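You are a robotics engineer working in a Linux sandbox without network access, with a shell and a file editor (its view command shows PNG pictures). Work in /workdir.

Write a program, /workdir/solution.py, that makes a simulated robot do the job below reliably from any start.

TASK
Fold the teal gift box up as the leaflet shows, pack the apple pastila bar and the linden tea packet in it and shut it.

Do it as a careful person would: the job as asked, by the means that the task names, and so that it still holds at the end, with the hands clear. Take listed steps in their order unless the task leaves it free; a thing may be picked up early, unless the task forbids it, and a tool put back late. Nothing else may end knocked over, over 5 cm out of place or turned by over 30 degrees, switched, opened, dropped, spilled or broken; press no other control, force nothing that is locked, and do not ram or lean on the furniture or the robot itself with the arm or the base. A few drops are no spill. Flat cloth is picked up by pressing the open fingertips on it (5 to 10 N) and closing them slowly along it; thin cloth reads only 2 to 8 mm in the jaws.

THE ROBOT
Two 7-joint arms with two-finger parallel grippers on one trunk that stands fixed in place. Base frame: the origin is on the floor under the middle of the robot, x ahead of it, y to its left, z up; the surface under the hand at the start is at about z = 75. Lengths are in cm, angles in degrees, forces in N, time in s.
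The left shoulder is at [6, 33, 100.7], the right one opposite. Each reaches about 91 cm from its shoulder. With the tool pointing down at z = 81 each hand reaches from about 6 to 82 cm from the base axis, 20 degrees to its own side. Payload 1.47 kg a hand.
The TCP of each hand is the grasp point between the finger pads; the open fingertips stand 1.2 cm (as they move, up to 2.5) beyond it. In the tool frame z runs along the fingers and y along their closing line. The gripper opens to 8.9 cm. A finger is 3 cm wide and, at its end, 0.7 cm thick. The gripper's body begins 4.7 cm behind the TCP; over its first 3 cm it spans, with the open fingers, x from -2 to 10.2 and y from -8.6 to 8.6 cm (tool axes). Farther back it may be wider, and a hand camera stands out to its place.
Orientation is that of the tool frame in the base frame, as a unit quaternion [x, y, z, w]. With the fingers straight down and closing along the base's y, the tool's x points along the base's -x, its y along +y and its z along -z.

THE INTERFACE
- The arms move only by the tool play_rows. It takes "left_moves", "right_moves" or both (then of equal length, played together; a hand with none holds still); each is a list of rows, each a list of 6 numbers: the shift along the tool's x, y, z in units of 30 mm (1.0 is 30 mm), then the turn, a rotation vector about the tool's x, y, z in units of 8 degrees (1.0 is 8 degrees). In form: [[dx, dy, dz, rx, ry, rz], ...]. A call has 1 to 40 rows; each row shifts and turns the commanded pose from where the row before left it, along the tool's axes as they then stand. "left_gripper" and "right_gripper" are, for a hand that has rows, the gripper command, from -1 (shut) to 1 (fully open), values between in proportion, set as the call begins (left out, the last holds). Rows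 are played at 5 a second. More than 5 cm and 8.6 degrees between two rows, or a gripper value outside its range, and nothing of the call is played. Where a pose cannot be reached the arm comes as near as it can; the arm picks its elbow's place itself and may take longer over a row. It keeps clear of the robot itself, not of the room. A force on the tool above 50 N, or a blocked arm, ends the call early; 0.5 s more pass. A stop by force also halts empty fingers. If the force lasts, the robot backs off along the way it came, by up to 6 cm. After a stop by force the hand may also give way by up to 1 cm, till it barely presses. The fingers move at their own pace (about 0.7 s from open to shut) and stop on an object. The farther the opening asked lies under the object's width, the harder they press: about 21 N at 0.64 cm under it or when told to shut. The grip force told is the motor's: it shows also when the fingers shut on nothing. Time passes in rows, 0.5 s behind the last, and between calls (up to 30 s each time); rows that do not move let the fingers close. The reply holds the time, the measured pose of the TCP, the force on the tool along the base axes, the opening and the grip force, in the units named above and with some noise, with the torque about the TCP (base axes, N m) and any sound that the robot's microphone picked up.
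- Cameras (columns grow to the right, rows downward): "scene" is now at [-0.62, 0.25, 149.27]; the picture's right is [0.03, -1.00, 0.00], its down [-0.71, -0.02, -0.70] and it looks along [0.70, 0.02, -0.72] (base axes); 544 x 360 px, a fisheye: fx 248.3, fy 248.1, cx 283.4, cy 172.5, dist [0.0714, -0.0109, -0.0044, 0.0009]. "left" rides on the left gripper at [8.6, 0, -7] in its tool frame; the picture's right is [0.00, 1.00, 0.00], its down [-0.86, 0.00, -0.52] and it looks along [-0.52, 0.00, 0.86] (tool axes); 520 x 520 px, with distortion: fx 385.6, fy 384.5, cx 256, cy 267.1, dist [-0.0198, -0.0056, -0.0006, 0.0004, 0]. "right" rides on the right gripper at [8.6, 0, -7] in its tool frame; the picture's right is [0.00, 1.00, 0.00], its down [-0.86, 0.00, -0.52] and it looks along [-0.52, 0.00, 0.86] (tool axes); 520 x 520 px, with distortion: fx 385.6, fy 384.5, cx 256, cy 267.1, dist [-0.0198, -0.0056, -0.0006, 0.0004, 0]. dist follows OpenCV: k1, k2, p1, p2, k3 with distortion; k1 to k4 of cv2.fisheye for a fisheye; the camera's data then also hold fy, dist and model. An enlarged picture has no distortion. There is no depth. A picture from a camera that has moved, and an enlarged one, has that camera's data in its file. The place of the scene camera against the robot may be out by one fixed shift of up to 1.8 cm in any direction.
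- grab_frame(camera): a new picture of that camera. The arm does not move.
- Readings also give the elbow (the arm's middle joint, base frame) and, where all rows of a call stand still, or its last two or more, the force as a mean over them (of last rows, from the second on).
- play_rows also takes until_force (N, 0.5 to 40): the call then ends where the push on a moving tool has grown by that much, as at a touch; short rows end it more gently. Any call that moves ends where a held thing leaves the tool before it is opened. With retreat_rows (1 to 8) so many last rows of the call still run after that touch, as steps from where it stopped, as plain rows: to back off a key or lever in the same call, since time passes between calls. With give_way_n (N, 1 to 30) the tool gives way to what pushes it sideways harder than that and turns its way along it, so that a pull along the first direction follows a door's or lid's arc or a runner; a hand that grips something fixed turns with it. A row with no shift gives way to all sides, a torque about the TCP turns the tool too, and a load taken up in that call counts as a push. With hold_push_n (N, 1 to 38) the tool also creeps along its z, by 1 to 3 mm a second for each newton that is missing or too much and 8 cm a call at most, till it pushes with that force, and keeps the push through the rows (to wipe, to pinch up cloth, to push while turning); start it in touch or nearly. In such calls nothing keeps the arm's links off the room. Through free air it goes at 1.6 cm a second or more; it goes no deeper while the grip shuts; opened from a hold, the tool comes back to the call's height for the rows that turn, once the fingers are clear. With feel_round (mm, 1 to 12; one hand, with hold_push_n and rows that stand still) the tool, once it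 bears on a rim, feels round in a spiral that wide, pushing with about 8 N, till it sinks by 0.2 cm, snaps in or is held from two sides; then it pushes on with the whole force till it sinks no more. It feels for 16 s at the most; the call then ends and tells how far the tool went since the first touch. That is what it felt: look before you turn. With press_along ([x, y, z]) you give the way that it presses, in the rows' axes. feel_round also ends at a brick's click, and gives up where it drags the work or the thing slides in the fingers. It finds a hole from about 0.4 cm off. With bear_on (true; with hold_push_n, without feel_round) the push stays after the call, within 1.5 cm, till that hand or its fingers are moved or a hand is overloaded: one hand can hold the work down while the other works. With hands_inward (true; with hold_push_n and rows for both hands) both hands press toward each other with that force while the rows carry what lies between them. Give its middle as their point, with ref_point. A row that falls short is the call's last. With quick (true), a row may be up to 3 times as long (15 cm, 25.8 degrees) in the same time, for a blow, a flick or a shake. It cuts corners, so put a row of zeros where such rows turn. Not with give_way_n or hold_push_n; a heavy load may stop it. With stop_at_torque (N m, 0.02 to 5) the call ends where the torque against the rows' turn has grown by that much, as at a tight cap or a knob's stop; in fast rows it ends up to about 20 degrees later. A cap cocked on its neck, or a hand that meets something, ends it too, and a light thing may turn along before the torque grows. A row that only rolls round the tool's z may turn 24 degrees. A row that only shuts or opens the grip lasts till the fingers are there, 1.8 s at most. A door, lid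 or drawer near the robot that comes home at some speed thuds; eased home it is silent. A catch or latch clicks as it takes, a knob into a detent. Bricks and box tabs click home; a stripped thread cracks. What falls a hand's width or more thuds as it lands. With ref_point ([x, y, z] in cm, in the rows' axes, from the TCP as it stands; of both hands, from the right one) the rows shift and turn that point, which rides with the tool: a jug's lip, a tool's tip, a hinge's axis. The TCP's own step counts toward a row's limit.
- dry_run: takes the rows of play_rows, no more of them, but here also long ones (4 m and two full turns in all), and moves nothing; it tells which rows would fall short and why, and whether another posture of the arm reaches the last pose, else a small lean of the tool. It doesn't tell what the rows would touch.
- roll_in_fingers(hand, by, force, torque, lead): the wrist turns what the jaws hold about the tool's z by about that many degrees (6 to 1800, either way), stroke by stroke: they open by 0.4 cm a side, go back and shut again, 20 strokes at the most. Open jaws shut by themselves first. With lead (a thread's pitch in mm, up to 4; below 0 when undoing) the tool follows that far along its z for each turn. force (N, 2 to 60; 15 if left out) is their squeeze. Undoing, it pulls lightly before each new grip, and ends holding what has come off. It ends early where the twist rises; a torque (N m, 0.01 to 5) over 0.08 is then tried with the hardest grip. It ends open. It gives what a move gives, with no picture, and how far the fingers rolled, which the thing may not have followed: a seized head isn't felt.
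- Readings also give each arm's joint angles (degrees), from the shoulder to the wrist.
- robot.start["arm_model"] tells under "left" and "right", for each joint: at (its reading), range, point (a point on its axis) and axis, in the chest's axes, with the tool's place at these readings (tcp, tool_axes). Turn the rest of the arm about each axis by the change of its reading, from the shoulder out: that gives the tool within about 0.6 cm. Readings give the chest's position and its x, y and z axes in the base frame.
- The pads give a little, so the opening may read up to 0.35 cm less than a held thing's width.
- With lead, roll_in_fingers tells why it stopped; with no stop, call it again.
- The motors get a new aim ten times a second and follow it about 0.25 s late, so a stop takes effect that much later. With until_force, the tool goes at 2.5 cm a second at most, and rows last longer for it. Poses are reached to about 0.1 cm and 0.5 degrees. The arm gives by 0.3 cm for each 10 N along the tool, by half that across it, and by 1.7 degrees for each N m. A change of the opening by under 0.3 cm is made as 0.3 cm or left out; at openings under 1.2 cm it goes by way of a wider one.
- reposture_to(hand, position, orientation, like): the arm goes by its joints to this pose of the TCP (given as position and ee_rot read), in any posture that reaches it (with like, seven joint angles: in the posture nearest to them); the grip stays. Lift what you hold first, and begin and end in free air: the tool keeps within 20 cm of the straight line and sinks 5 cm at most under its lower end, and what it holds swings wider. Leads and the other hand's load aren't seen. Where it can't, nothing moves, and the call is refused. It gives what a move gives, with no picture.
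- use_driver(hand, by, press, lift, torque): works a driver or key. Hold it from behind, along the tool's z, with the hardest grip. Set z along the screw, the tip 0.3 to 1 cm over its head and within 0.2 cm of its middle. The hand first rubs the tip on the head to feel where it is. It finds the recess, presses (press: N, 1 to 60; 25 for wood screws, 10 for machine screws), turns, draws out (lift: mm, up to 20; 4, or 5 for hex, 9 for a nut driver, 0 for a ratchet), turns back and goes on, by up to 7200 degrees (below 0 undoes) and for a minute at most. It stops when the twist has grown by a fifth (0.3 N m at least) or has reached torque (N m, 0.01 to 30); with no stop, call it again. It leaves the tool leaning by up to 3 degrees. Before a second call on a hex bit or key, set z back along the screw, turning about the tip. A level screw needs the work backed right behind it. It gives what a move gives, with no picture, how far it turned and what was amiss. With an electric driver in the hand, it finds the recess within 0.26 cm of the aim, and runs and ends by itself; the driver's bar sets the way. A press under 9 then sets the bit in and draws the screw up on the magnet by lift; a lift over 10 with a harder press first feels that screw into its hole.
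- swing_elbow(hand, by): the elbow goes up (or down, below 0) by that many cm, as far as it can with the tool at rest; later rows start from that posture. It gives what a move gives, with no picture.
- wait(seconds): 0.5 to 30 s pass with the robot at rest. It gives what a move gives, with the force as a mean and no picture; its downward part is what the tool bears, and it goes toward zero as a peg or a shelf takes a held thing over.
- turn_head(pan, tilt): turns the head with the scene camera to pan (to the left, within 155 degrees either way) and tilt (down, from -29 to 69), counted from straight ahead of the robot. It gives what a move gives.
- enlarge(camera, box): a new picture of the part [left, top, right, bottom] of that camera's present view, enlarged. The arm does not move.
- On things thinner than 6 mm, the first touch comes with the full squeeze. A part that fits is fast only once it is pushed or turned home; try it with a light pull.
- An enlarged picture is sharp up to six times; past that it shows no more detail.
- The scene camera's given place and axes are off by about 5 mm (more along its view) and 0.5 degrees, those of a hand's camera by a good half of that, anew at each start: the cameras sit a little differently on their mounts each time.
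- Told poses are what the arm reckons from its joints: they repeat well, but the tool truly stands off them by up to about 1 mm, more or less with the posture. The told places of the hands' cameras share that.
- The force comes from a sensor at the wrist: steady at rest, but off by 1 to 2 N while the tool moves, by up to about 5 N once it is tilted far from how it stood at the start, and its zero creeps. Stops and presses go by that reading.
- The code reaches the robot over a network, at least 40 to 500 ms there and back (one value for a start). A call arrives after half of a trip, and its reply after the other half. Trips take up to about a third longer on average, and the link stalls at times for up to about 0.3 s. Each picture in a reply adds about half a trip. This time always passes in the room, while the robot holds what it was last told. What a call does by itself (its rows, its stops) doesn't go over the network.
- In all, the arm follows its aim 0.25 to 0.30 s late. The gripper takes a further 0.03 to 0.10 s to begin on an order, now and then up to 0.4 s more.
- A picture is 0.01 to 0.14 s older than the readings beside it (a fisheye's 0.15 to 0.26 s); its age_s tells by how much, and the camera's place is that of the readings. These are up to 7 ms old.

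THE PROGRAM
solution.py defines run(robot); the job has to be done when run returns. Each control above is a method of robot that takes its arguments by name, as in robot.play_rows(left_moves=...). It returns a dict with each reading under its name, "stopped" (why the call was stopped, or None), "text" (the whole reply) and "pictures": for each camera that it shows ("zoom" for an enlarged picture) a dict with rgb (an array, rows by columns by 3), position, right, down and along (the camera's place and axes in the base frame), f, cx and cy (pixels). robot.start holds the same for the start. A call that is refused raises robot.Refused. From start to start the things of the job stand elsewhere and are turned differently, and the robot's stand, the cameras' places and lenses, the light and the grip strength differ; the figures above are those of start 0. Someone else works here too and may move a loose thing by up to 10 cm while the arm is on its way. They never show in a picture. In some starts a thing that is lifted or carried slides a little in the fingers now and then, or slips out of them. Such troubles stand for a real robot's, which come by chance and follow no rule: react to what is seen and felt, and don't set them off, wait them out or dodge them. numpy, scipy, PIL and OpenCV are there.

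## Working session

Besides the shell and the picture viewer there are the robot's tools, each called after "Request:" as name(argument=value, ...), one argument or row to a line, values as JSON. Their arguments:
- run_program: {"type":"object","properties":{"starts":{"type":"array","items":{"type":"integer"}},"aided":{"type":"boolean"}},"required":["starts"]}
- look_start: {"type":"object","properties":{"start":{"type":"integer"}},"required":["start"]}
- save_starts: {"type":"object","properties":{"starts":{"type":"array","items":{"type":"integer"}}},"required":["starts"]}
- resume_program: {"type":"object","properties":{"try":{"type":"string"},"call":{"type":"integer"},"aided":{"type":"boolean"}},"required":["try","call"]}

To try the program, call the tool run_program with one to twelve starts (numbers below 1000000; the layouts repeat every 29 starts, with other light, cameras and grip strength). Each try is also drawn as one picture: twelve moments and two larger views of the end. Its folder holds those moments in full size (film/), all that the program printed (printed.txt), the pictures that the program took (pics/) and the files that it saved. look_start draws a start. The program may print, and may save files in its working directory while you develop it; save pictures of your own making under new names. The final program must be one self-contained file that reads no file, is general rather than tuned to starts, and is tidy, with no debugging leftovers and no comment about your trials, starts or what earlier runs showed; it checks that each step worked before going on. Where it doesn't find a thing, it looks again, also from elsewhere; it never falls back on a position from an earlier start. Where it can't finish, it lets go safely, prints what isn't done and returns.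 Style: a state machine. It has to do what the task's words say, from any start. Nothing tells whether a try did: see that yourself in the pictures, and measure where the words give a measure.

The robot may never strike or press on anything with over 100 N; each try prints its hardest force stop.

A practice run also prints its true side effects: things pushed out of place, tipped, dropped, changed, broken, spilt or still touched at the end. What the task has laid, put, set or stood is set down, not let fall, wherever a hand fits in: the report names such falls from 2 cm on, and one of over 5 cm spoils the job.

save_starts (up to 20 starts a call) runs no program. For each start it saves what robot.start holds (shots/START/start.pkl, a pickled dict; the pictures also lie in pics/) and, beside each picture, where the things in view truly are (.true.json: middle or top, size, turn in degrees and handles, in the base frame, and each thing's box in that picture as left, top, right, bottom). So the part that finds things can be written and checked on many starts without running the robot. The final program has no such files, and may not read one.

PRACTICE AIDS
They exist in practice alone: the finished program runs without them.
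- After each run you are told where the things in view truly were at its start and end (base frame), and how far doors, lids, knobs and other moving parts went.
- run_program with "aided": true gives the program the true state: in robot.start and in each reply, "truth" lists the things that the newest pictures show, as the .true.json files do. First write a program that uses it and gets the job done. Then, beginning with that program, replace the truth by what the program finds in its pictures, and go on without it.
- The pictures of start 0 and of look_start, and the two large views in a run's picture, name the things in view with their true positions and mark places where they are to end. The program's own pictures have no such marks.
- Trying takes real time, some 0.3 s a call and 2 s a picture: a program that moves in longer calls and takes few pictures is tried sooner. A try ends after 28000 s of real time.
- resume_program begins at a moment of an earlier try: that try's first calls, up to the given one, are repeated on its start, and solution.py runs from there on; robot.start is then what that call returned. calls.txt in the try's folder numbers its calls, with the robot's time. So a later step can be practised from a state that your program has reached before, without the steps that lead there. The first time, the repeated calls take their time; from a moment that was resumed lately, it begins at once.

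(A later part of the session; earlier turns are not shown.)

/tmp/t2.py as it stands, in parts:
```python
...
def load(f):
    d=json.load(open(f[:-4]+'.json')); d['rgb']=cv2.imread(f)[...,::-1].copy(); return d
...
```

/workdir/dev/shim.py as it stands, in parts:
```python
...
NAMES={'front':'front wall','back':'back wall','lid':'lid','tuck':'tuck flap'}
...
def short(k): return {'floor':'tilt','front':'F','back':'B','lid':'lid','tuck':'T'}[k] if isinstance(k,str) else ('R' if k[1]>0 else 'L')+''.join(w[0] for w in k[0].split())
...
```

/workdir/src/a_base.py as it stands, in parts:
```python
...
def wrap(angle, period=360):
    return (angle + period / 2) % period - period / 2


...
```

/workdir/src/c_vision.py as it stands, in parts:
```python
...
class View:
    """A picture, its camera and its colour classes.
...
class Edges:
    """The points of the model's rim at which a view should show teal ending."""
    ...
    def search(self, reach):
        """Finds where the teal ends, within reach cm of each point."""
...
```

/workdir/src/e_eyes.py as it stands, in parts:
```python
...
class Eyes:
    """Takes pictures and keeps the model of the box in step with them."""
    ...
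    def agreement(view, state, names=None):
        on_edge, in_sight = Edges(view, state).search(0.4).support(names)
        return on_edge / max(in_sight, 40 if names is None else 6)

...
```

View /workdir/pics/m.png

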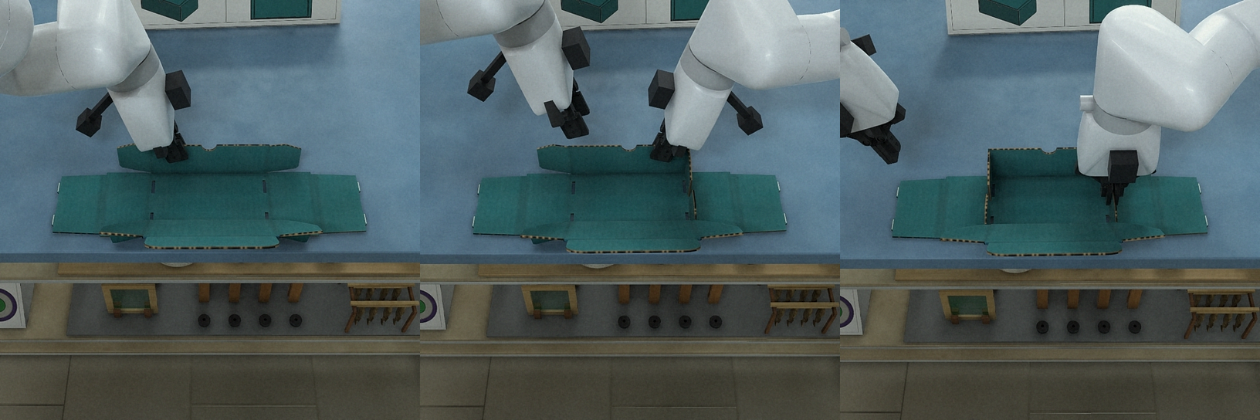

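```bash
cd /workdir && cat > /tmp/t4.py <<'E'
import sys,json,glob,time; sys.path.insert(0,'/workdir/dev')
from shim import *
ims=[]
def overlay(v,st,S=1.5):
    e=Edges(v,st).search(.4); im=cv2.resize(np.uint8(v.rgb[...,::-1]),None,fx=S,fy=S,interpolation=cv2.INTER_CUBIC)
    for p,f,g,u in zip(e.pixels,e.found,e.gap,e.unhidden):
        cv2.circle(im,tuple(int(round((c+.5)*S-.5)) for c in p),2,(0,255,0) if f and abs(g)<.2*e.scale else (0,0,255) if u else (255,0,255),-1)
    return im
for run in('071_start5','072_start2','072_start15'):
    L=pickle.load(open(f'runs/{run}/looks.pkl','rb'))
    for n,pic,prior,(folds,slack),res,T in L[-4:]:
        v=View(pic); print(run,n,'true',{short(k) if k in NAMES else k:round(float(x),1) for k,x in T.items() if k in('x','y','yaw','tilt','back','lid','tuck',('wing',1))},'prior',round(prior['x'],2),round(prior['y'],2),round(prior['yaw']%360,1))
        for name,sp in (('cur',{'lid':slack}),('stiff',{'lid':1}),('tilt',{'lid':slack,'floor':2})):
            st=fit([v],{**prior,**{k:np.median(a) for k,a in folds.items()}},{'x':.7,'y':.7,'yaw':2,**sp})
            print('   ',name,f"{st['x']-T['x']:.2f} {st['y']-T['y']:.2f} {wrap(st['yaw']-T['yaw']):.1f} lid {st['lid']:.1f} fl {st['floor']:.1f} a{Eyes.agreement(v,st):.2f}",end='')
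        print()
        if run=='072_start2' and n!=L[-4][0]: im=overlay(v,res); h=im.shape[0]; ims.append(im[h//5:-h//5,h//5:-h//5])
cv2.imwrite('pics/m.png',np.hstack([cv2.resize(i,(500,500)) for i in ims]))
E
python /tmp/t4.py
```

```text
071_start5 253 true {'x': 48.5, 'y': -0.4, 'yaw': 90.0, 'tilt': 0.0, 'Rw': 0.7} prior 48.68 -0.35 90.6
    cur 0.07 0.07 0.4 lid -33.3 fl 0.0 a0.73    stiff 0.07 0.07 0.4 lid -33.3 fl 0.0 a0.73    tilt 0.04 0.06 0.4 lid -33.3 fl 0.2 a0.78
071_start5 261 true {'x': 48.3, 'y': -0.4, 'yaw': 90.0, 'tilt': 0.0, 'B': 90.8, 'lid': -25.5, 'T': 1.0, 'Rw': 42.6} prior 48.57 -0.33 90.4
    cur 0.05 0.06 0.3 lid -29.3 fl 0.0 a0.76    stiff 0.05 0.06 0.3 lid -29.3 fl 0.0 a0.76    tilt 0.02 0.05 0.3 lid -25.2 fl 0.3 a0.75
071_start5 269 true {'x': 48.2, 'y': -0.8, 'yaw': 88.4, 'tilt': 1.0, 'B': 91.2, 'lid': 20.2, 'T': 1.0, 'Rw': 172.0} prior 48.35 -0.34 90.3
    cur 0.10 -0.08 1.2 lid 24.1 fl 0.0 a0.77    stiff 0.32 -0.08 1.3 lid 22.6 fl 0.0 a0.74    tilt -0.54 -0.04 0.1 lid 23.8 fl 1.6 a0.93
071_start5 295 true {'x': 48.6, 'y': -0.9, 'yaw': 90.0, 'tilt': 0.0} prior 48.28 -0.92 89.6
    cur -0.55 -0.09 -1.0 lid 84.8 fl 0.0 a0.80    stiff -0.56 -0.09 -1.2 lid 90.0 fl 0.0 a0.84    tilt -0.62 -0.09 -1.1 lid 86.0 fl 1.3 a0.88
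072_start2 300 true {'x': 50.4, 'y': -0.5, 'yaw': 90.0, 'tilt': 0.0, 'Rw': 0.1} prior 50.41 -0.41 90.3
    cur -0.00 -0.13 0.3 lid -33.5 fl 0.0 a0.63    stiff -0.00 -0.13 0.3 lid -33.5 fl 0.0 a0.63    tilt -0.03 0.08 0.3 lid -33.5 fl 0.3 a0.65
072_start2 308 true {'x': 50.3, 'y': -0.6, 'yaw': 90.0, 'tilt': 0.0, 'lid': -25.5, 'T': 1.0, 'Rw': 42.1} prior 50.4 -0.63 90.3
    cur -0.03 0.05 -0.3 lid -29.5 fl 0.0 a0.64    stiff -0.03 0.05 -0.3 lid -29.5 fl 0.0 a0.64    tilt -0.11 -0.14 -0.4 lid -24.9 fl 0.7 a0.78
072_start2 316 true {'x': 50.0, 'y': -0.8, 'yaw': 88.0, 'tilt': 0.0, 'B': 91.2, 'lid': 21.7, 'T': 0.9, 'Rw': 172.0} prior 50.27 -0.55 89.7
    cur -0.32 -0.02 -0.0 lid 26.8 fl 0.0 a0.90    stiff 0.30 -0.10 0.5 lid 22.4 fl 0.0 a0.69    tilt -0.51 -0.01 -0.0 lid 24.6 fl 1.1 a0.92
072_start2 342 true {'x': 50.2, 'y': -0.8, 'yaw': 88.0, 'tilt': 0.0} prior 49.68 -0.8 88.0
    cur -0.56 -0.11 -1.1 lid 86.6 fl 0.0 a0.82    stiff -0.55 0.01 0.5 lid 90.0 fl 0.0 a0.79    tilt -0.65 -0.10 -0.9 lid 87.0 fl 1.4 a0.88
072_start15 253 true {'x': 49.3, 'y': 0.1, 'yaw': 90.0, 'tilt': 0.0, 'Rw': 0.2} prior 49.15 0.26 89.8
    cur -0.14 -0.06 -0.1 lid -27.2 fl 0.0 a0.62    stiff -0.14 -0.06 -0.1 lid -27.2 fl 0.0 a0.62    tilt -0.04 -0.06 -0.1 lid -20.4 fl -1.0 a0.43
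072_start15 261 true {'x': 49.1, 'y': 0.0, 'yaw': 90.0, 'tilt': 0.0, 'lid': -24.4, 'T': 1.0, 'Rw': 42.7} prior 49.16 0.04 89.9
    cur -0.19 -0.01 -0.4 lid -21.4 fl 0.0 a0.76    stiff -0.19 -0.01 -0.4 lid -21.4 fl 0.0 a0.75    tilt -0.23 -0.01 -0.4 lid -21.8 fl 0.3 a0.77
072_start15 269 true {'x': 48.5, 'y': -0.0, 'yaw': 87.6, 'tilt': 0.0, 'B': 91.2, 'lid': 22.1, 'T': 1.0, 'Rw': 172.0} prior 48.91 0.02 89.6
    cur -0.11 0.02 1.3 lid 25.4 fl 0.0 a0.81    stiff 0.42 -0.07 0.2 lid 22.0 fl 0.0 a0.74    tilt -0.76 -0.00 -0.1 lid 23.6 fl 2.1 a0.93
072_start15 295 true {'x': 48.8, 'y': 0.1, 'yaw': 89.0, 'tilt': 0.0} prior 48.4 0.01 89.0
    cur -0.69 -0.02 -0.5 lid 85.7 fl 0.0 a0.68    stiff -0.69 0.10 1.0 lid 90.0 fl 0.0 a0.79    tilt -0.77 0.09 0.9 lid 87.8 fl 1.5 a0.83
```

View /workdir/pics/m.png

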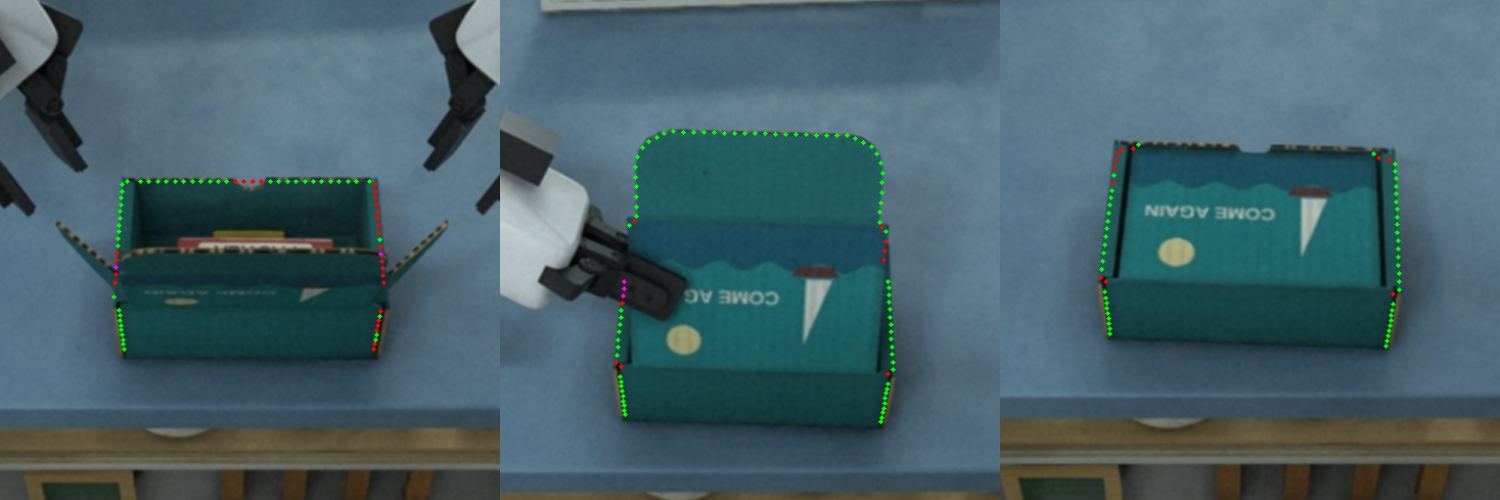

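```bash
cd /workdir; ls; wc -l src/*; cat solution.py; cat dev/shim.py
```

```text
dev
pics
runs
shots
solution.py
src
start0
   87 src/a_base.py
   88 src/b_model.py
  228 src/c_vision.py
  185 src/d_arms.py
  141 src/e_eyes.py
   97 src/f_poses.py
  626 src/g_job.py
 1452 total
import sys; sys.path.insert(0,'/workdir/dev')
from shim import *
def run(robot):
    Job.TRIES=1
    j=dev_run(robot)
"""dev wrapper: logs truth, numbers calls, pickles the job at each state"""
import glob,pickle,sys,os,time
SRC=''.join(open(f).read() for f in sorted(glob.glob('/workdir/src/?_*.py')))
exec(compile(SRC,'main.py','exec'))
np.set_printoptions(precision=2,suppress=True,linewidth=220)
NAMES={'front':'front wall','back':'back wall','lid':'lid','tuck':'tuck flap'}
for s_,n_ in((1,'right'),(-1,'left')):
    for k_,v_ in(('front ear','front ear'),('back ear','back ear'),('outer','outer wall'),('top','wall top'),('inner','inner wall'),('wing','lid wing')): NAMES[k_,s_]=n_+' '+v_
def short(k): return {'floor':'tilt','front':'F','back':'B','lid':'lid','tuck':'T'}[k] if isinstance(k,str) else ('R' if k[1]>0 else 'L')+''.join(w[0] for w in k[0].split())
class Proxy:
    def __init__(s,robot,n=0):
        s.r=robot; s.n=n; s.Refused=robot.Refused; s.truth={}; s.seen=[]; s.pics=[]
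        s.start=dict(robot.start)
        if 'arm_model' not in s.start: s.start['arm_model']=pickle.load(open('/workdir/shots/5/start.pkl','rb'))['arm_model']
        s.note(s.start)
    def note(s,r):
        T=r.get('truth') or []
        if r.get('pictures'):
            s.seen=[t['name'].replace('teal gift box ','') for t in T]; s.truth.update(zip(s.seen,T))
        if r.get('stopped') and 'as was asked' not in r['text']: print(f'[{s.n} stop: {r["stopped"][:70]}]',end=' ')
        for l in r['text'].split('\n'):
            if 'out of reach' in l: print(f'[{s.n} {l[:16]}{l[56:150]}]',end=' ')
        if r.get('heard'): print(f'[{s.n} heard {r["heard"]}]',end=' ')
    def __getattr__(s,k):
        def f(**a):
            s.n+=1; r=getattr(s.r,k)(**a); s.note(r); s.last=r; return r
        return f
    def state(s):
        if 'teal gift box' not in s.seen: return None
        b=s.truth['teal gift box']; c=np.array(b['centre'][:2]); yaw=b['yaw']; A=[(0,0)]; P=[c]
        for n,l in {'front wall':(0,-5.4),'back wall':(0,5.4),'right outer wall':(8.83,0),'left outer wall':(-8.83,0)}.items():
            if n in s.seen: A.append(l); P.append(s.truth[n]['pivot'][:2])
        if len(A)>2:
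            A=np.array(A,float); P=np.array(P); a=A-A.mean(0); p=P-P.mean(0)
            y2=np.degrees(np.arctan2((a[:,0]*p[:,1]-a[:,1]*p[:,0]).sum(),(a*p).sum())); yaw+=np.clip(wrap(y2-yaw),-.5,.5)
            c=P.mean(0)-spin(UP,yaw)[:2,:2]@A.mean(0)
        return {'x':c[0],'y':c[1],'yaw':yaw,'tilt':b['tilt'],**{k:s.truth[n]['now'] for k,n in NAMES.items() if n in s.seen}}
class Stop(Exception): pass
class Dev(Job):
    stop=None; looks=[]; cheat=False
    def enter(s,state):
        px=s.arms.robot; s.arms.robot=None; s.arms.reading={k:v for k,v in s.arms.reading.items() if k not in('pictures','truth')}
        pickle.dump((state,px.n,s.__dict__),open(f'job_{px.n:03d}_{state}.pkl','wb')); s.arms.robot=px
        print(f'\n#{px.n} {state} t{s.arms.reading["clock"]:.0f}:',end=' ')
        if state==s.stop: raise Stop
        return super().enter(state)
    def look(s,expected=None,slack=8):
        prior=dict(s.box); px=s.arms.robot
        try: return super().look(expected,slack)
        finally:
            T=px.state(); pic=dict(px.last['pictures']['zoom']); Dev.looks.append((px.n,pic,prior,(expected or {},slack),dict(s.box),T))
            ag=s.eyes.agreement(View(pic),s.box)
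            if T:
                e=spin(UP,T['yaw'])[:2,:2].T@[s.box['x']-T['x'],s.box['y']-T['y']]
                print(f"<{px.n} a{ag:.2f} e{e[0]:.2f},{e[1]:.2f},{wrap(s.box['yaw']-T['yaw']):.1f}",*[f"{short(k)}{s.box[k]:.0f}/{T[k]:.0f}" for k in NAMES if k in T and (abs(s.box[k]-T[k])>(2 if k in(expected or {}) else 12))],*([f"tilt{s.box['floor']:.1f}/{T['tilt']}"] if T['tilt']>1 or s.box['floor'] else []),end='> ')
                if s.cheat: s.box.update({k:v for k,v in T.items() if k!='tilt'})
            else: print(f"<{px.n} a{ag:.2f}",*[f"{short(k)}{s.box[k]:.0f}" for k in expected or {}],end='> ')
    def check_grip(s,hand,least,most,thing):
        print(f"w{s.arms.width(hand)}",end=' '); super().check_grip(hand,least,most,thing)
    def peek(s,tag='',hands=()):
        rims=np.concatenate(outlines(s.box)); s.eyes.zoom((rims.min(0)+rims.max(0))/2,25); T=s.arms.robot.state()
        if T:
            e=spin(UP,T['yaw'])[:2,:2].T@[T['x']-s.box['x'],T['y']-s.box['y']]
            print(f"({tag} d{e[0]:.1f},{e[1]:.1f},{wrap(T['yaw']-s.box['yaw']):.0f}",*[f"{short(k)}{T[k]:.0f}" for k in NAMES if k in T and abs(T[k])>1.5],*[f"{h[0]}{s.force(h).round(0)}" for h in hands],end=') ')
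def dev_run(robot,resume=None,stop=None,cls=Dev,cheat=False):
    open('main.py','w').write(SRC); t0=time.time(); cls.stop=stop; cls.cheat=cheat
    px=Proxy(robot); job=cls(px); state='survey'
    if resume:
        class U(pickle.Unpickler):
            def find_class(s,m,n): return globals()[n] if n in('Arms','Eyes','Chain','View','Packet') else super().find_class(m,n)
        state,px.n,job.__dict__=U(open(glob.glob('/workdir/runs/'+resume)[0],'rb')).load(); job.arms.robot=px
    try: job.run(state)
    except Stop: pass
    finally: pickle.dump(Dev.looks,open('looks.pkl','wb')); print(f'real {time.time()-t0:.0f}s')
    return job
def dev_job(robot,resume,n,cls=Dev):
    px=Proxy(robot); job=cls(px)
    class U(pickle.Unpickler):
        def find_class(s,m,n): return globals()[n] if n in('Arms','Eyes','Chain','View','Packet') else super().find_class(m,n)
    _,_,job.__dict__=U(open(glob.glob('/workdir/runs/'+resume)[0],'rb')).load(); job.arms.robot=px; px.n=n
    job.arms.call('wait',seconds=.5); job.arms.aim={h:job.arms.pose(h) for h in SIDE}
    job.peek('start'); T=px.state(); job.box.update({k:v for k,v in T.items() if k!='tilt'}); return job
```

```bash
cd /workdir; cat src/a_base.py src/b_model.py
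```

```text
"""Folds the teal gift box, packs the pastila bar and the tea packet, and shuts the lid.

Lengths are in cm, angles in degrees and forces in N. The box frame has its origin under
the middle of the box's floor, x along the box, y toward the lid and z up.
"""
import re
from collections import Counter
from functools import partial

import cv2
import numpy as np
from scipy.optimize import least_squares
from scipy.spatial.transform import Rotation

LEFT, RIGHT = "left", "right"
SIDE = {LEFT: 1, RIGHT: -1}
HAND = {1: LEFT, -1: RIGHT}
EX, EY, UP = np.eye(3)


class Failed(Exception):
    """A step did not have the effect that it should."""


# ---------------------------------------------------------------- geometry

def vec(v):
    return np.array([*v, 0.0][:3], float)


def unit(v):
    return np.asarray(v, float) / np.linalg.norm(v)


def cos_sin(angle):
    return np.cos(np.radians(angle)), np.sin(np.radians(angle))


def wrap(angle, period=360):
    return (angle + period / 2) % period - period / 2


def spin(axis, angle):
    """The rotation matrix for a turn about a unit axis."""
    x, y, z = axis
    k = np.array([[0, -z, y], [z, 0, -x], [-y, x, 0]])
    c, s = cos_sin(angle)
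    return np.eye(3) + s * k + (1 - c) * k @ k


def rotvec(matrix):
    return Rotation.from_matrix(matrix).as_rotvec(degrees=True)


def from_rotvec(v):
    angle = np.linalg.norm(v)
    return spin(v / angle, angle) if angle > 1e-9 else np.eye(3)


def ray(toward, angle):
    """The direction that rises by an angle from a level one."""
    c, s = cos_sin(angle)
    return c * toward + s * UP


def turned(pose, point, axis, angle):
    """A pose (position, axes) after a turn about an axis through a point."""
    q = spin(axis, angle)
    return point + q @ (pose[0] - point), q @ pose[1]


def shifted(pose, by):
    return pose[0] + by, pose[1]


def backed(pose, by):
    """A hand's pose, drawn back along its fingers."""
    return shifted(pose, -by * pose[1][:, 2])


def compose(frame, pose):
    return frame[0] + frame[1] @ pose[0], frame[1] @ pose[1]


def relative(frame, pose):
    return (pose[0] - frame[0]) @ frame[1], frame[1].T @ pose[1]


# ---------------------------------------------------------------- the box

HALF_CARD = 0.15
WALL_Y, SIDE_X, LID_X, LID_LENGTH = 5.4, 8.83, 7.7, 10.44
FRONT_HEIGHT = 6.25


class Panel:
    """A convex piece of the flat blank, hinged to its parent along its first edge."""

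    def __init__(self, parent, outline, creases=()):
        self.parent = parent
        self.corners = corners = np.array([(x, y, HALF_CARD) for x, y in outline])
        edges = np.roll(corners, -1, 0) - corners
        lengths = np.linalg.norm(edges, axis=1)
        normals = np.cross(edges, UP) / lengths[:, None]
        self.normals = normals * np.sign(normals[0] @ (corners[0] - corners.mean(0)))
        self.offsets = (self.normals * corners).sum(1)
        self.axis = np.cross(UP, self.normals[0])
        marks = [(i, t) for i, length in enumerate(lengths)
                 for n in [max(1, round(length / 0.6))] for t in (np.arange(n) + 0.5) / n]
        self.rim = np.array([corners[i] + t * edges[i] for i, t in marks])
        self.rim_normals = np.array([self.normals[i] for i, _ in marks])
        self.rim_is_cut = np.array([i not in (0, *creases) for i, _ in marks])


def make_panels():
    def across(points):
        return [(-points[0][0], points[0][1]), *points, *[(-x, y) for x, y in points[:0:-1]]]

    panels = {
        "floor": Panel(None, across([(SIDE_X, -WALL_Y), (SIDE_X, WALL_Y)]), (1, 2, 3)),
        "front": Panel("floor", across([(8.5, -WALL_Y), (8.5, -WALL_Y - FRONT_HEIGHT)]), (1, 3)),
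        "back": Panel("floor", across([(8.5, WALL_Y), (8.5, 11.71)]), (1, 2, 3)),
        "lid": Panel("back", across([(LID_X, 11.71), (LID_X, 22.15)]), (1, 2, 3)),
        "tuck": Panel("lid", across([(7.25, 22.15), (7.25, 25.9), (6.7, 27.05), (5.3, 27.8)])),
    }
    for s in (1, -1):
        def strip(x0, y0, x1, y1):
            return [(s * x0, -y0), (s * x0, y0), (s * x1, y1), (s * x1, -y1)]

        for wall, t in (("front", -1), ("back", 1)):
            ear = [(8.5, 11.45), (8.5, 5.7), (13.45, 5.7), (13.45, 9.9), (11.0, 11.32)]
            panels[wall + " ear", s] = Panel(wall, [(s * x, t * y) for x, y in ear])
        panels["outer", s] = Panel("floor", strip(SIDE_X, 5.55, 15.13, 5.55), (2,))
        panels["top", s] = Panel(("outer", s), strip(15.13, 5.1, 15.81, 5.1), (2,))
        panels["inner", s] = Panel(("top", s), strip(15.81, 5.1, 21.85, 4.87))
        wing = [(LID_X, 21.5), (LID_X, 11.85), (9.6, 12.45), (11.5, 14.1), (13.1, 16.45), (13.1, 19.6)]
        panels["wing", s] = Panel("lid", [(s * x, y) for x, y in wing])
    return panels


PANELS = make_panels()


def box_frame(state):
    return np.array([state["x"], state["y"], state["z"]]), spin(UP, state["yaw"])


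def placements(state):
    """Where each panel lies in the base frame: a rotation and a shift from the flat blank.

    A state holds the box's x, y, z and yaw, and under each panel's name the angle of its fold.
    The floor's is the angle by which it is tipped about its front edge.
    """
    placed = {}
    for name, panel in PANELS.items():
        axes, shift = placed[panel.parent] if panel.parent else box_frame(state)[::-1]
        fold, hinge = spin(panel.axis, state[name]), panel.corners[0]
        placed[name] = axes @ fold, shift + axes @ (hinge - fold @ hinge)
    return placed


def outlines(state):
    return [PANELS[name].corners @ axes.T + shift for name, (axes, shift) in placements(state).items()]


class Packet:
    """One of the things to pack, and where it was last seen."""

    def __init__(self, name, colour, size):
        self.name, self.colour, self.size = name, colour, np.array(size)
        self.place, self.yaw = None, 0.0

    def corners(self, x, y, z, yaw):
        cube = np.array([(i, j, k) for i in (-0.5, 0.5) for j in (-0.5, 0.5) for k in (0, 1)])
        return (cube * self.size) @ spin(UP, yaw).T + [x, y, z]
```

```bash
cd /workdir; cat src/c_vision.py
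```

```text
# ---------------------------------------------------------------- vision

TEAL_LEVEL = 0.42
LENS_ERRORS = {camera: [(camera, i) for i in range(6)] for camera in ("scene", LEFT, RIGHT)}


class View:
    """A picture, its camera and its colour classes.

    The state holds six corrections for each camera, along and about the axes of its mount.
    """

    def __init__(self, picture, camera="scene", mount=np.eye(3)):
        self.camera, self.mount = camera, mount
        self.position = np.array(picture["position"], float)
        self.axes = np.array([picture[k] for k in ("right", "down", "along")], float).T
        self.focal = np.array([picture["f"], picture.get("fy", picture["f"])])
        self.centre = np.array([picture["cx"], picture["cy"]])
        self.dist, self.fisheye = picture.get("dist"), picture.get("model") == "fisheye"
        self.rgb = cv2.GaussianBlur(np.asarray(picture["rgb"], np.float32), (0, 0), 0.7)
        r, g, b = cv2.split(self.rgb)
        cool, blue = np.log((g + 8) / (r + 8)), np.log((b + 8) / (g + 8))
        self.teal = cool - np.abs(blue)
        self.sharp_teal = g - r - np.abs(b - g)
        table = (cool > 0.12) & (blue > 0.02) & (self.teal < TEAL_LEVEL) & (g > 40)
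        table_cool, table_blue = (np.median(c[table]) if table.any() else 0.3 for c in (cool, blue))
        near = (np.abs(cool - table_cool - 0.05) < 0.2) & (np.abs(blue - table_blue) < 0.13)
        self.table = np.float32(near & (self.teal < TEAL_LEVEL))
        self.pale = np.float32((cool + blue < table_cool + table_blue - 0.25) & (g > 80))
        self.colours = {"red": np.float32((cool < -0.4) & (cool < blue)),
                        "yellow": np.float32((blue < -0.4) & (cool > -0.4))}

    def eye(self, state):
        fix = np.array([state[k] for k in LENS_ERRORS[self.camera]])
        return self.position + self.mount @ fix[:3], from_rotvec(self.mount @ fix[3:]) @ self.axes

    def project(self, points, state):
        position, axes = self.eye(state)
        local = (points - position) @ axes
        xy, z, k = local[..., :2], local[..., 2:], self.dist
        if self.fisheye:
            r = np.linalg.norm(xy, axis=-1, keepdims=True) + 1e-9
            t = np.arctan2(r, z)
            xy = xy / r * t * np.polyval([*k[3::-1], 1], t * t)
        else:
            xy = xy / np.maximum(z, 1e-3)
            if k is not None:
                r2 = np.minimum((xy * xy).sum(-1, keepdims=True), 2)
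                p = np.array([k[3], k[2]])
                xy = xy * (np.polyval([k[4], k[1], k[0], 1], r2) + 2 * (xy @ p)[..., None]) + r2 * p
        return self.centre + self.focal * xy

    def scale(self, point, state):
        """Pixels to the cm near a point."""
        return self.focal[0] / np.linalg.norm(point - self.eye(state)[0])


def sample(image, pixels):
    pixels = np.float32(pixels)
    return cv2.remap(image, pixels[..., 0], pixels[..., 1], cv2.INTER_LINEAR)


class Edges:
    """The points of the model's rim at which a view should show teal ending."""

    def __init__(self, view, state):
        self.view = view
        placed, eye = placements(state), view.eye(state)[0]
        faces, parts = [], []
        for index, (name, panel) in enumerate(PANELS.items()):
            axes, shift = placed[name]
            local_eye = (eye - shift) @ axes
            face = np.sign(local_eye[2]) * HALF_CARD * UP
            faces.append((axes, shift, local_eye, HALF_CARD + face[2]))
            sight = local_eye - panel.rim
            sight /= np.linalg.norm(sight, axis=1)[:, None]
            striped = panel.rim_is_cut & ((sight * panel.rim_normals).sum(1) > 0.4)
            rim = panel.rim + face
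            parts.append((np.full(len(rim), index), rim, rim @ axes.T + shift,
                          panel.rim_normals @ axes.T, striped, np.abs(sight[:, 2]) > 0.15))
        owner, local, points, normals, striped, usable = map(np.concatenate, zip(*parts))
        for index, (panel, (axes, shift, local_eye, level)) in enumerate(zip(PANELS.values(), faces)):
            for offset in (-0.25, 0.3):
                rays = (points + offset * normals - shift) @ axes - local_eye
                depth = (level - local_eye[2]) / (rays[:, 2] + 1e-12)
                hits = (local_eye + rays * depth[:, None]) @ panel.normals.T - panel.offsets
                met = (hits.max(1) < 0.1) & (depth > 0) & (owner != index)
                usable &= ~(met & ((depth < 1.002) | ((offset > 0) & ~striped)))
        self.owner, self.local = owner[usable], local[usable]
        points, normals = points[usable], normals[usable]
        self.pixels = view.project(points, state)
        outward = view.project(points + 0.1 * normals, state) - self.pixels
        turns = np.array([axes[:, 2] for axes, *_ in faces])[self.owner]
        along = view.project(points + 0.1 * np.cross(normals, turns), state) - self.pixels
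        across = along[:, ::-1] * [1, -1] / (np.linalg.norm(along, axis=1)[:, None] + 1e-9)
        self.across = across * np.sign((across * outward).sum(1))[:, None]
        self.scale = view.scale(placed["floor"][1], state)

    def search(self, reach):
        """Finds where the teal ends, within reach cm of each point."""
        margin = int(0.7 * self.scale) + 2
        half = int(reach * self.scale) + 2
        steps = np.arange(-half - 4, half + margin + 1)
        line = self.pixels[:, None] + steps[None, :, None] * self.across[:, None]
        sharp, teal, table = (sample(i, line) for i in (self.view.sharp_teal, self.view.teal, self.view.table))
        teal = teal > TEAL_LEVEL

        def part(values, by):
            return values[:, 4 + by:2 * half + 5 + by]

        before, drop, after = (part(sharp, k - 1) - part(sharp, k + 1) for k in (-1, 0, 1))
        ends = part(teal, -2) & part(teal, -4) & ~(part(teal, 1) & part(teal, 2))
        open_beyond = (part(table, margin) > 0.5) | part(teal, margin)
        good = ends & open_beyond & (drop >= before) & (drop > after) & (drop > 10)
        offsets = np.arange(-half, half + 1)
        rows, best = np.arange(len(line)), np.where(good, np.abs(offsets), 1e9).argmin(1)
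        a, b, c = before[rows, best], drop[rows, best], after[rows, best]
        self.found = good[rows, best]
        self.gap = offsets[best] + np.clip(0.5 * (a - c) / np.minimum(a - 2 * b + c, -1e-6), -0.5, 0.5)
        clear = (part(table, 0) > 0.5) | part(teal, 0)
        self.unhidden = self.found | (clear.mean(1) > 0.6)
        return self

    def misfit(self, state, placed):
        """How many cm each found edge lies from the model's."""
        axes, shifts = (np.array(v)[self.owner] for v in zip(*placed.values()))
        pixels = self.view.project(np.einsum("nij,nj->ni", axes, self.local) + shifts, state)
        return ((((pixels - self.pixels) * self.across).sum(1) - self.gap) / self.scale)[self.found]

    def score(self):
        """Grows with each point that lies on an edge of the picture, and falls with each that plainly does not."""
        nearness = self.found * np.exp(-(self.gap / self.scale / 0.3) ** 2)
        return (nearness - 0.5 * (1 - nearness) * self.unhidden).sum()

    def support(self, names=None):
        """How many points of the panels lie on an edge of the picture, and how many are in plain sight."""
        mine = np.isin(self.owner, [i for i, name in enumerate(PANELS) if names is None or name in names])
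        return (mine & self.found & (np.abs(self.gap) < 0.2 * self.scale)).sum(), (mine & self.unhidden).sum()


def fit(views, state, spread, reaches=(1.5, 1.0, 0.6, 0.4, 0.3, 0.3)):
    """Moves the entries of the state that spread names till the model's edges meet the views'."""
    keys, prior = list(spread), state
    sigma = np.array([spread[k] for k in keys])
    for reach in reaches:
        edges = [Edges(view, state).search(reach) for view in views]

        def misfits(trial):
            placed = placements(trial)
            return np.concatenate([e.misfit(trial, placed) for e in edges])

        errors = misfits(state)
        slopes = np.array([misfits({**state, k: state[k] + 0.01}) - errors for k in keys]).T / 0.01
        drift = np.array([state[k] - prior[k] for k in keys])
        step = np.zeros(len(keys))
        for _ in range(6):
            weights = 1 / (1 + ((errors + slopes @ step) / (0.25 * reach)) ** 2) ** 2 / 0.12 ** 2
            normal = slopes.T @ (slopes * weights[:, None]) + np.diag(sigma ** -2.0)
            step = -np.linalg.solve(normal, slopes.T @ (weights * errors) + drift / sigma ** 2)
        state = {**state, **{k: state[k] + d for k, d in zip(keys, step)}}
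    return state



class Plan:
    """A square of a level plane as a view shows it, rectified: columns along x, rows along y."""

    def __init__(self, view, state, centre, half, pitch):
        self.eye, self.level, self.pitch = view.eye(state)[0], centre[2], pitch
        steps = pitch * np.arange(-round(half / pitch), round(half / pitch) + 1)
        self.points = centre + np.dstack([*np.meshgrid(steps, steps), np.zeros((len(steps),) * 2)])
        self.origin = self.points[0, 0, :2]
        self.pixels = view.project(self.points, state)

    def image(self, layer):
        return sample(layer, self.pixels)

    def cast(self, points):
        """Where on the plane the points appear."""
        rays = points - self.eye
        return (self.eye + rays * (self.level - self.eye[2]) / rays[:, 2:])[:, :2]

    def cells(self, points):
        return np.int32(np.round((points[..., :2] - self.origin) / self.pitch))


def match_box(view, state, turns, reach):
    """Slides and turns the model's silhouette to where it best covers the teal."""
    centre = box_frame(state)[0]
    plan, window = Plan(view, state, centre, 32 + reach, 0.5), Plan(view, state, centre, 32, 0.5)
    image = plan.image(np.float32(view.teal > TEAL_LEVEL) - view.table)
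    matches = []
    for turn in turns:
        trial = {**state, "yaw": state["yaw"] + turn}
        stencil = np.zeros(window.points.shape[:2], np.float32)
        for outline in outlines(trial):
            cv2.fillConvexPoly(stencil, window.cells(window.cast(outline)), 1)
        scores = cv2.matchTemplate(image, 2 * stencil - cv2.dilate(stencil, np.ones((9, 9))), cv2.TM_CCORR)
        _, score, _, cell = cv2.minMaxLoc(scores)
        x, y = centre[:2] + 0.5 * np.array(cell) - reach
        matches.append((score, {**trial, "x": x, "y": y}))
    return max(matches, key=lambda match: match[0])[1]


def match_packet(view, state, packet, centre, half):
    """The x, y and yaw of the patch whose outline is most like the packet's, or None.

    Patches are tried in the packet's colour alone, and together with its label and any glare.
    """
    plan = Plan(view, state, centre + UP * packet.size[2] / 2, half, 0.15)
    coloured, pale = (plan.image(layer) > 0.5 for layer in (view.colours[packet.colour], view.pale))
    bearings, area = np.array(cos_sin(np.arange(0, 360, 7.5))), packet.size[:2].prod() / plan.pitch ** 2

    def misfit(p, hull):
        outline = plan.cast(packet.corners(p[0], p[1], centre[2], p[2]))
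        return (outline @ bearings).max(0) - (hull @ bearings).max(0)

    matches = []
    for mask in (coloured, coloured | pale):
        count, labels = cv2.connectedComponents(cv2.morphologyEx(np.uint8(mask), cv2.MORPH_CLOSE, np.ones((7, 7))))
        for label in np.flatnonzero(np.bincount(labels[coloured], minlength=count) > 0.15 * area):
            cells = cv2.convexHull(np.argwhere(labels.T == label))[:, 0]
            if 0.7 < cv2.contourArea(cells) / area < 2.2:
                hull = plan.origin + plan.pitch * cells
                matches += [least_squares(misfit, [*hull.mean(0), yaw], args=[hull]) for yaw in (10, 70, 130)]
    best = min(matches, key=lambda match: match.cost, default=None)
    return best.x if best is not None and np.sqrt(np.mean(best.fun ** 2)) < 0.4 else None
```

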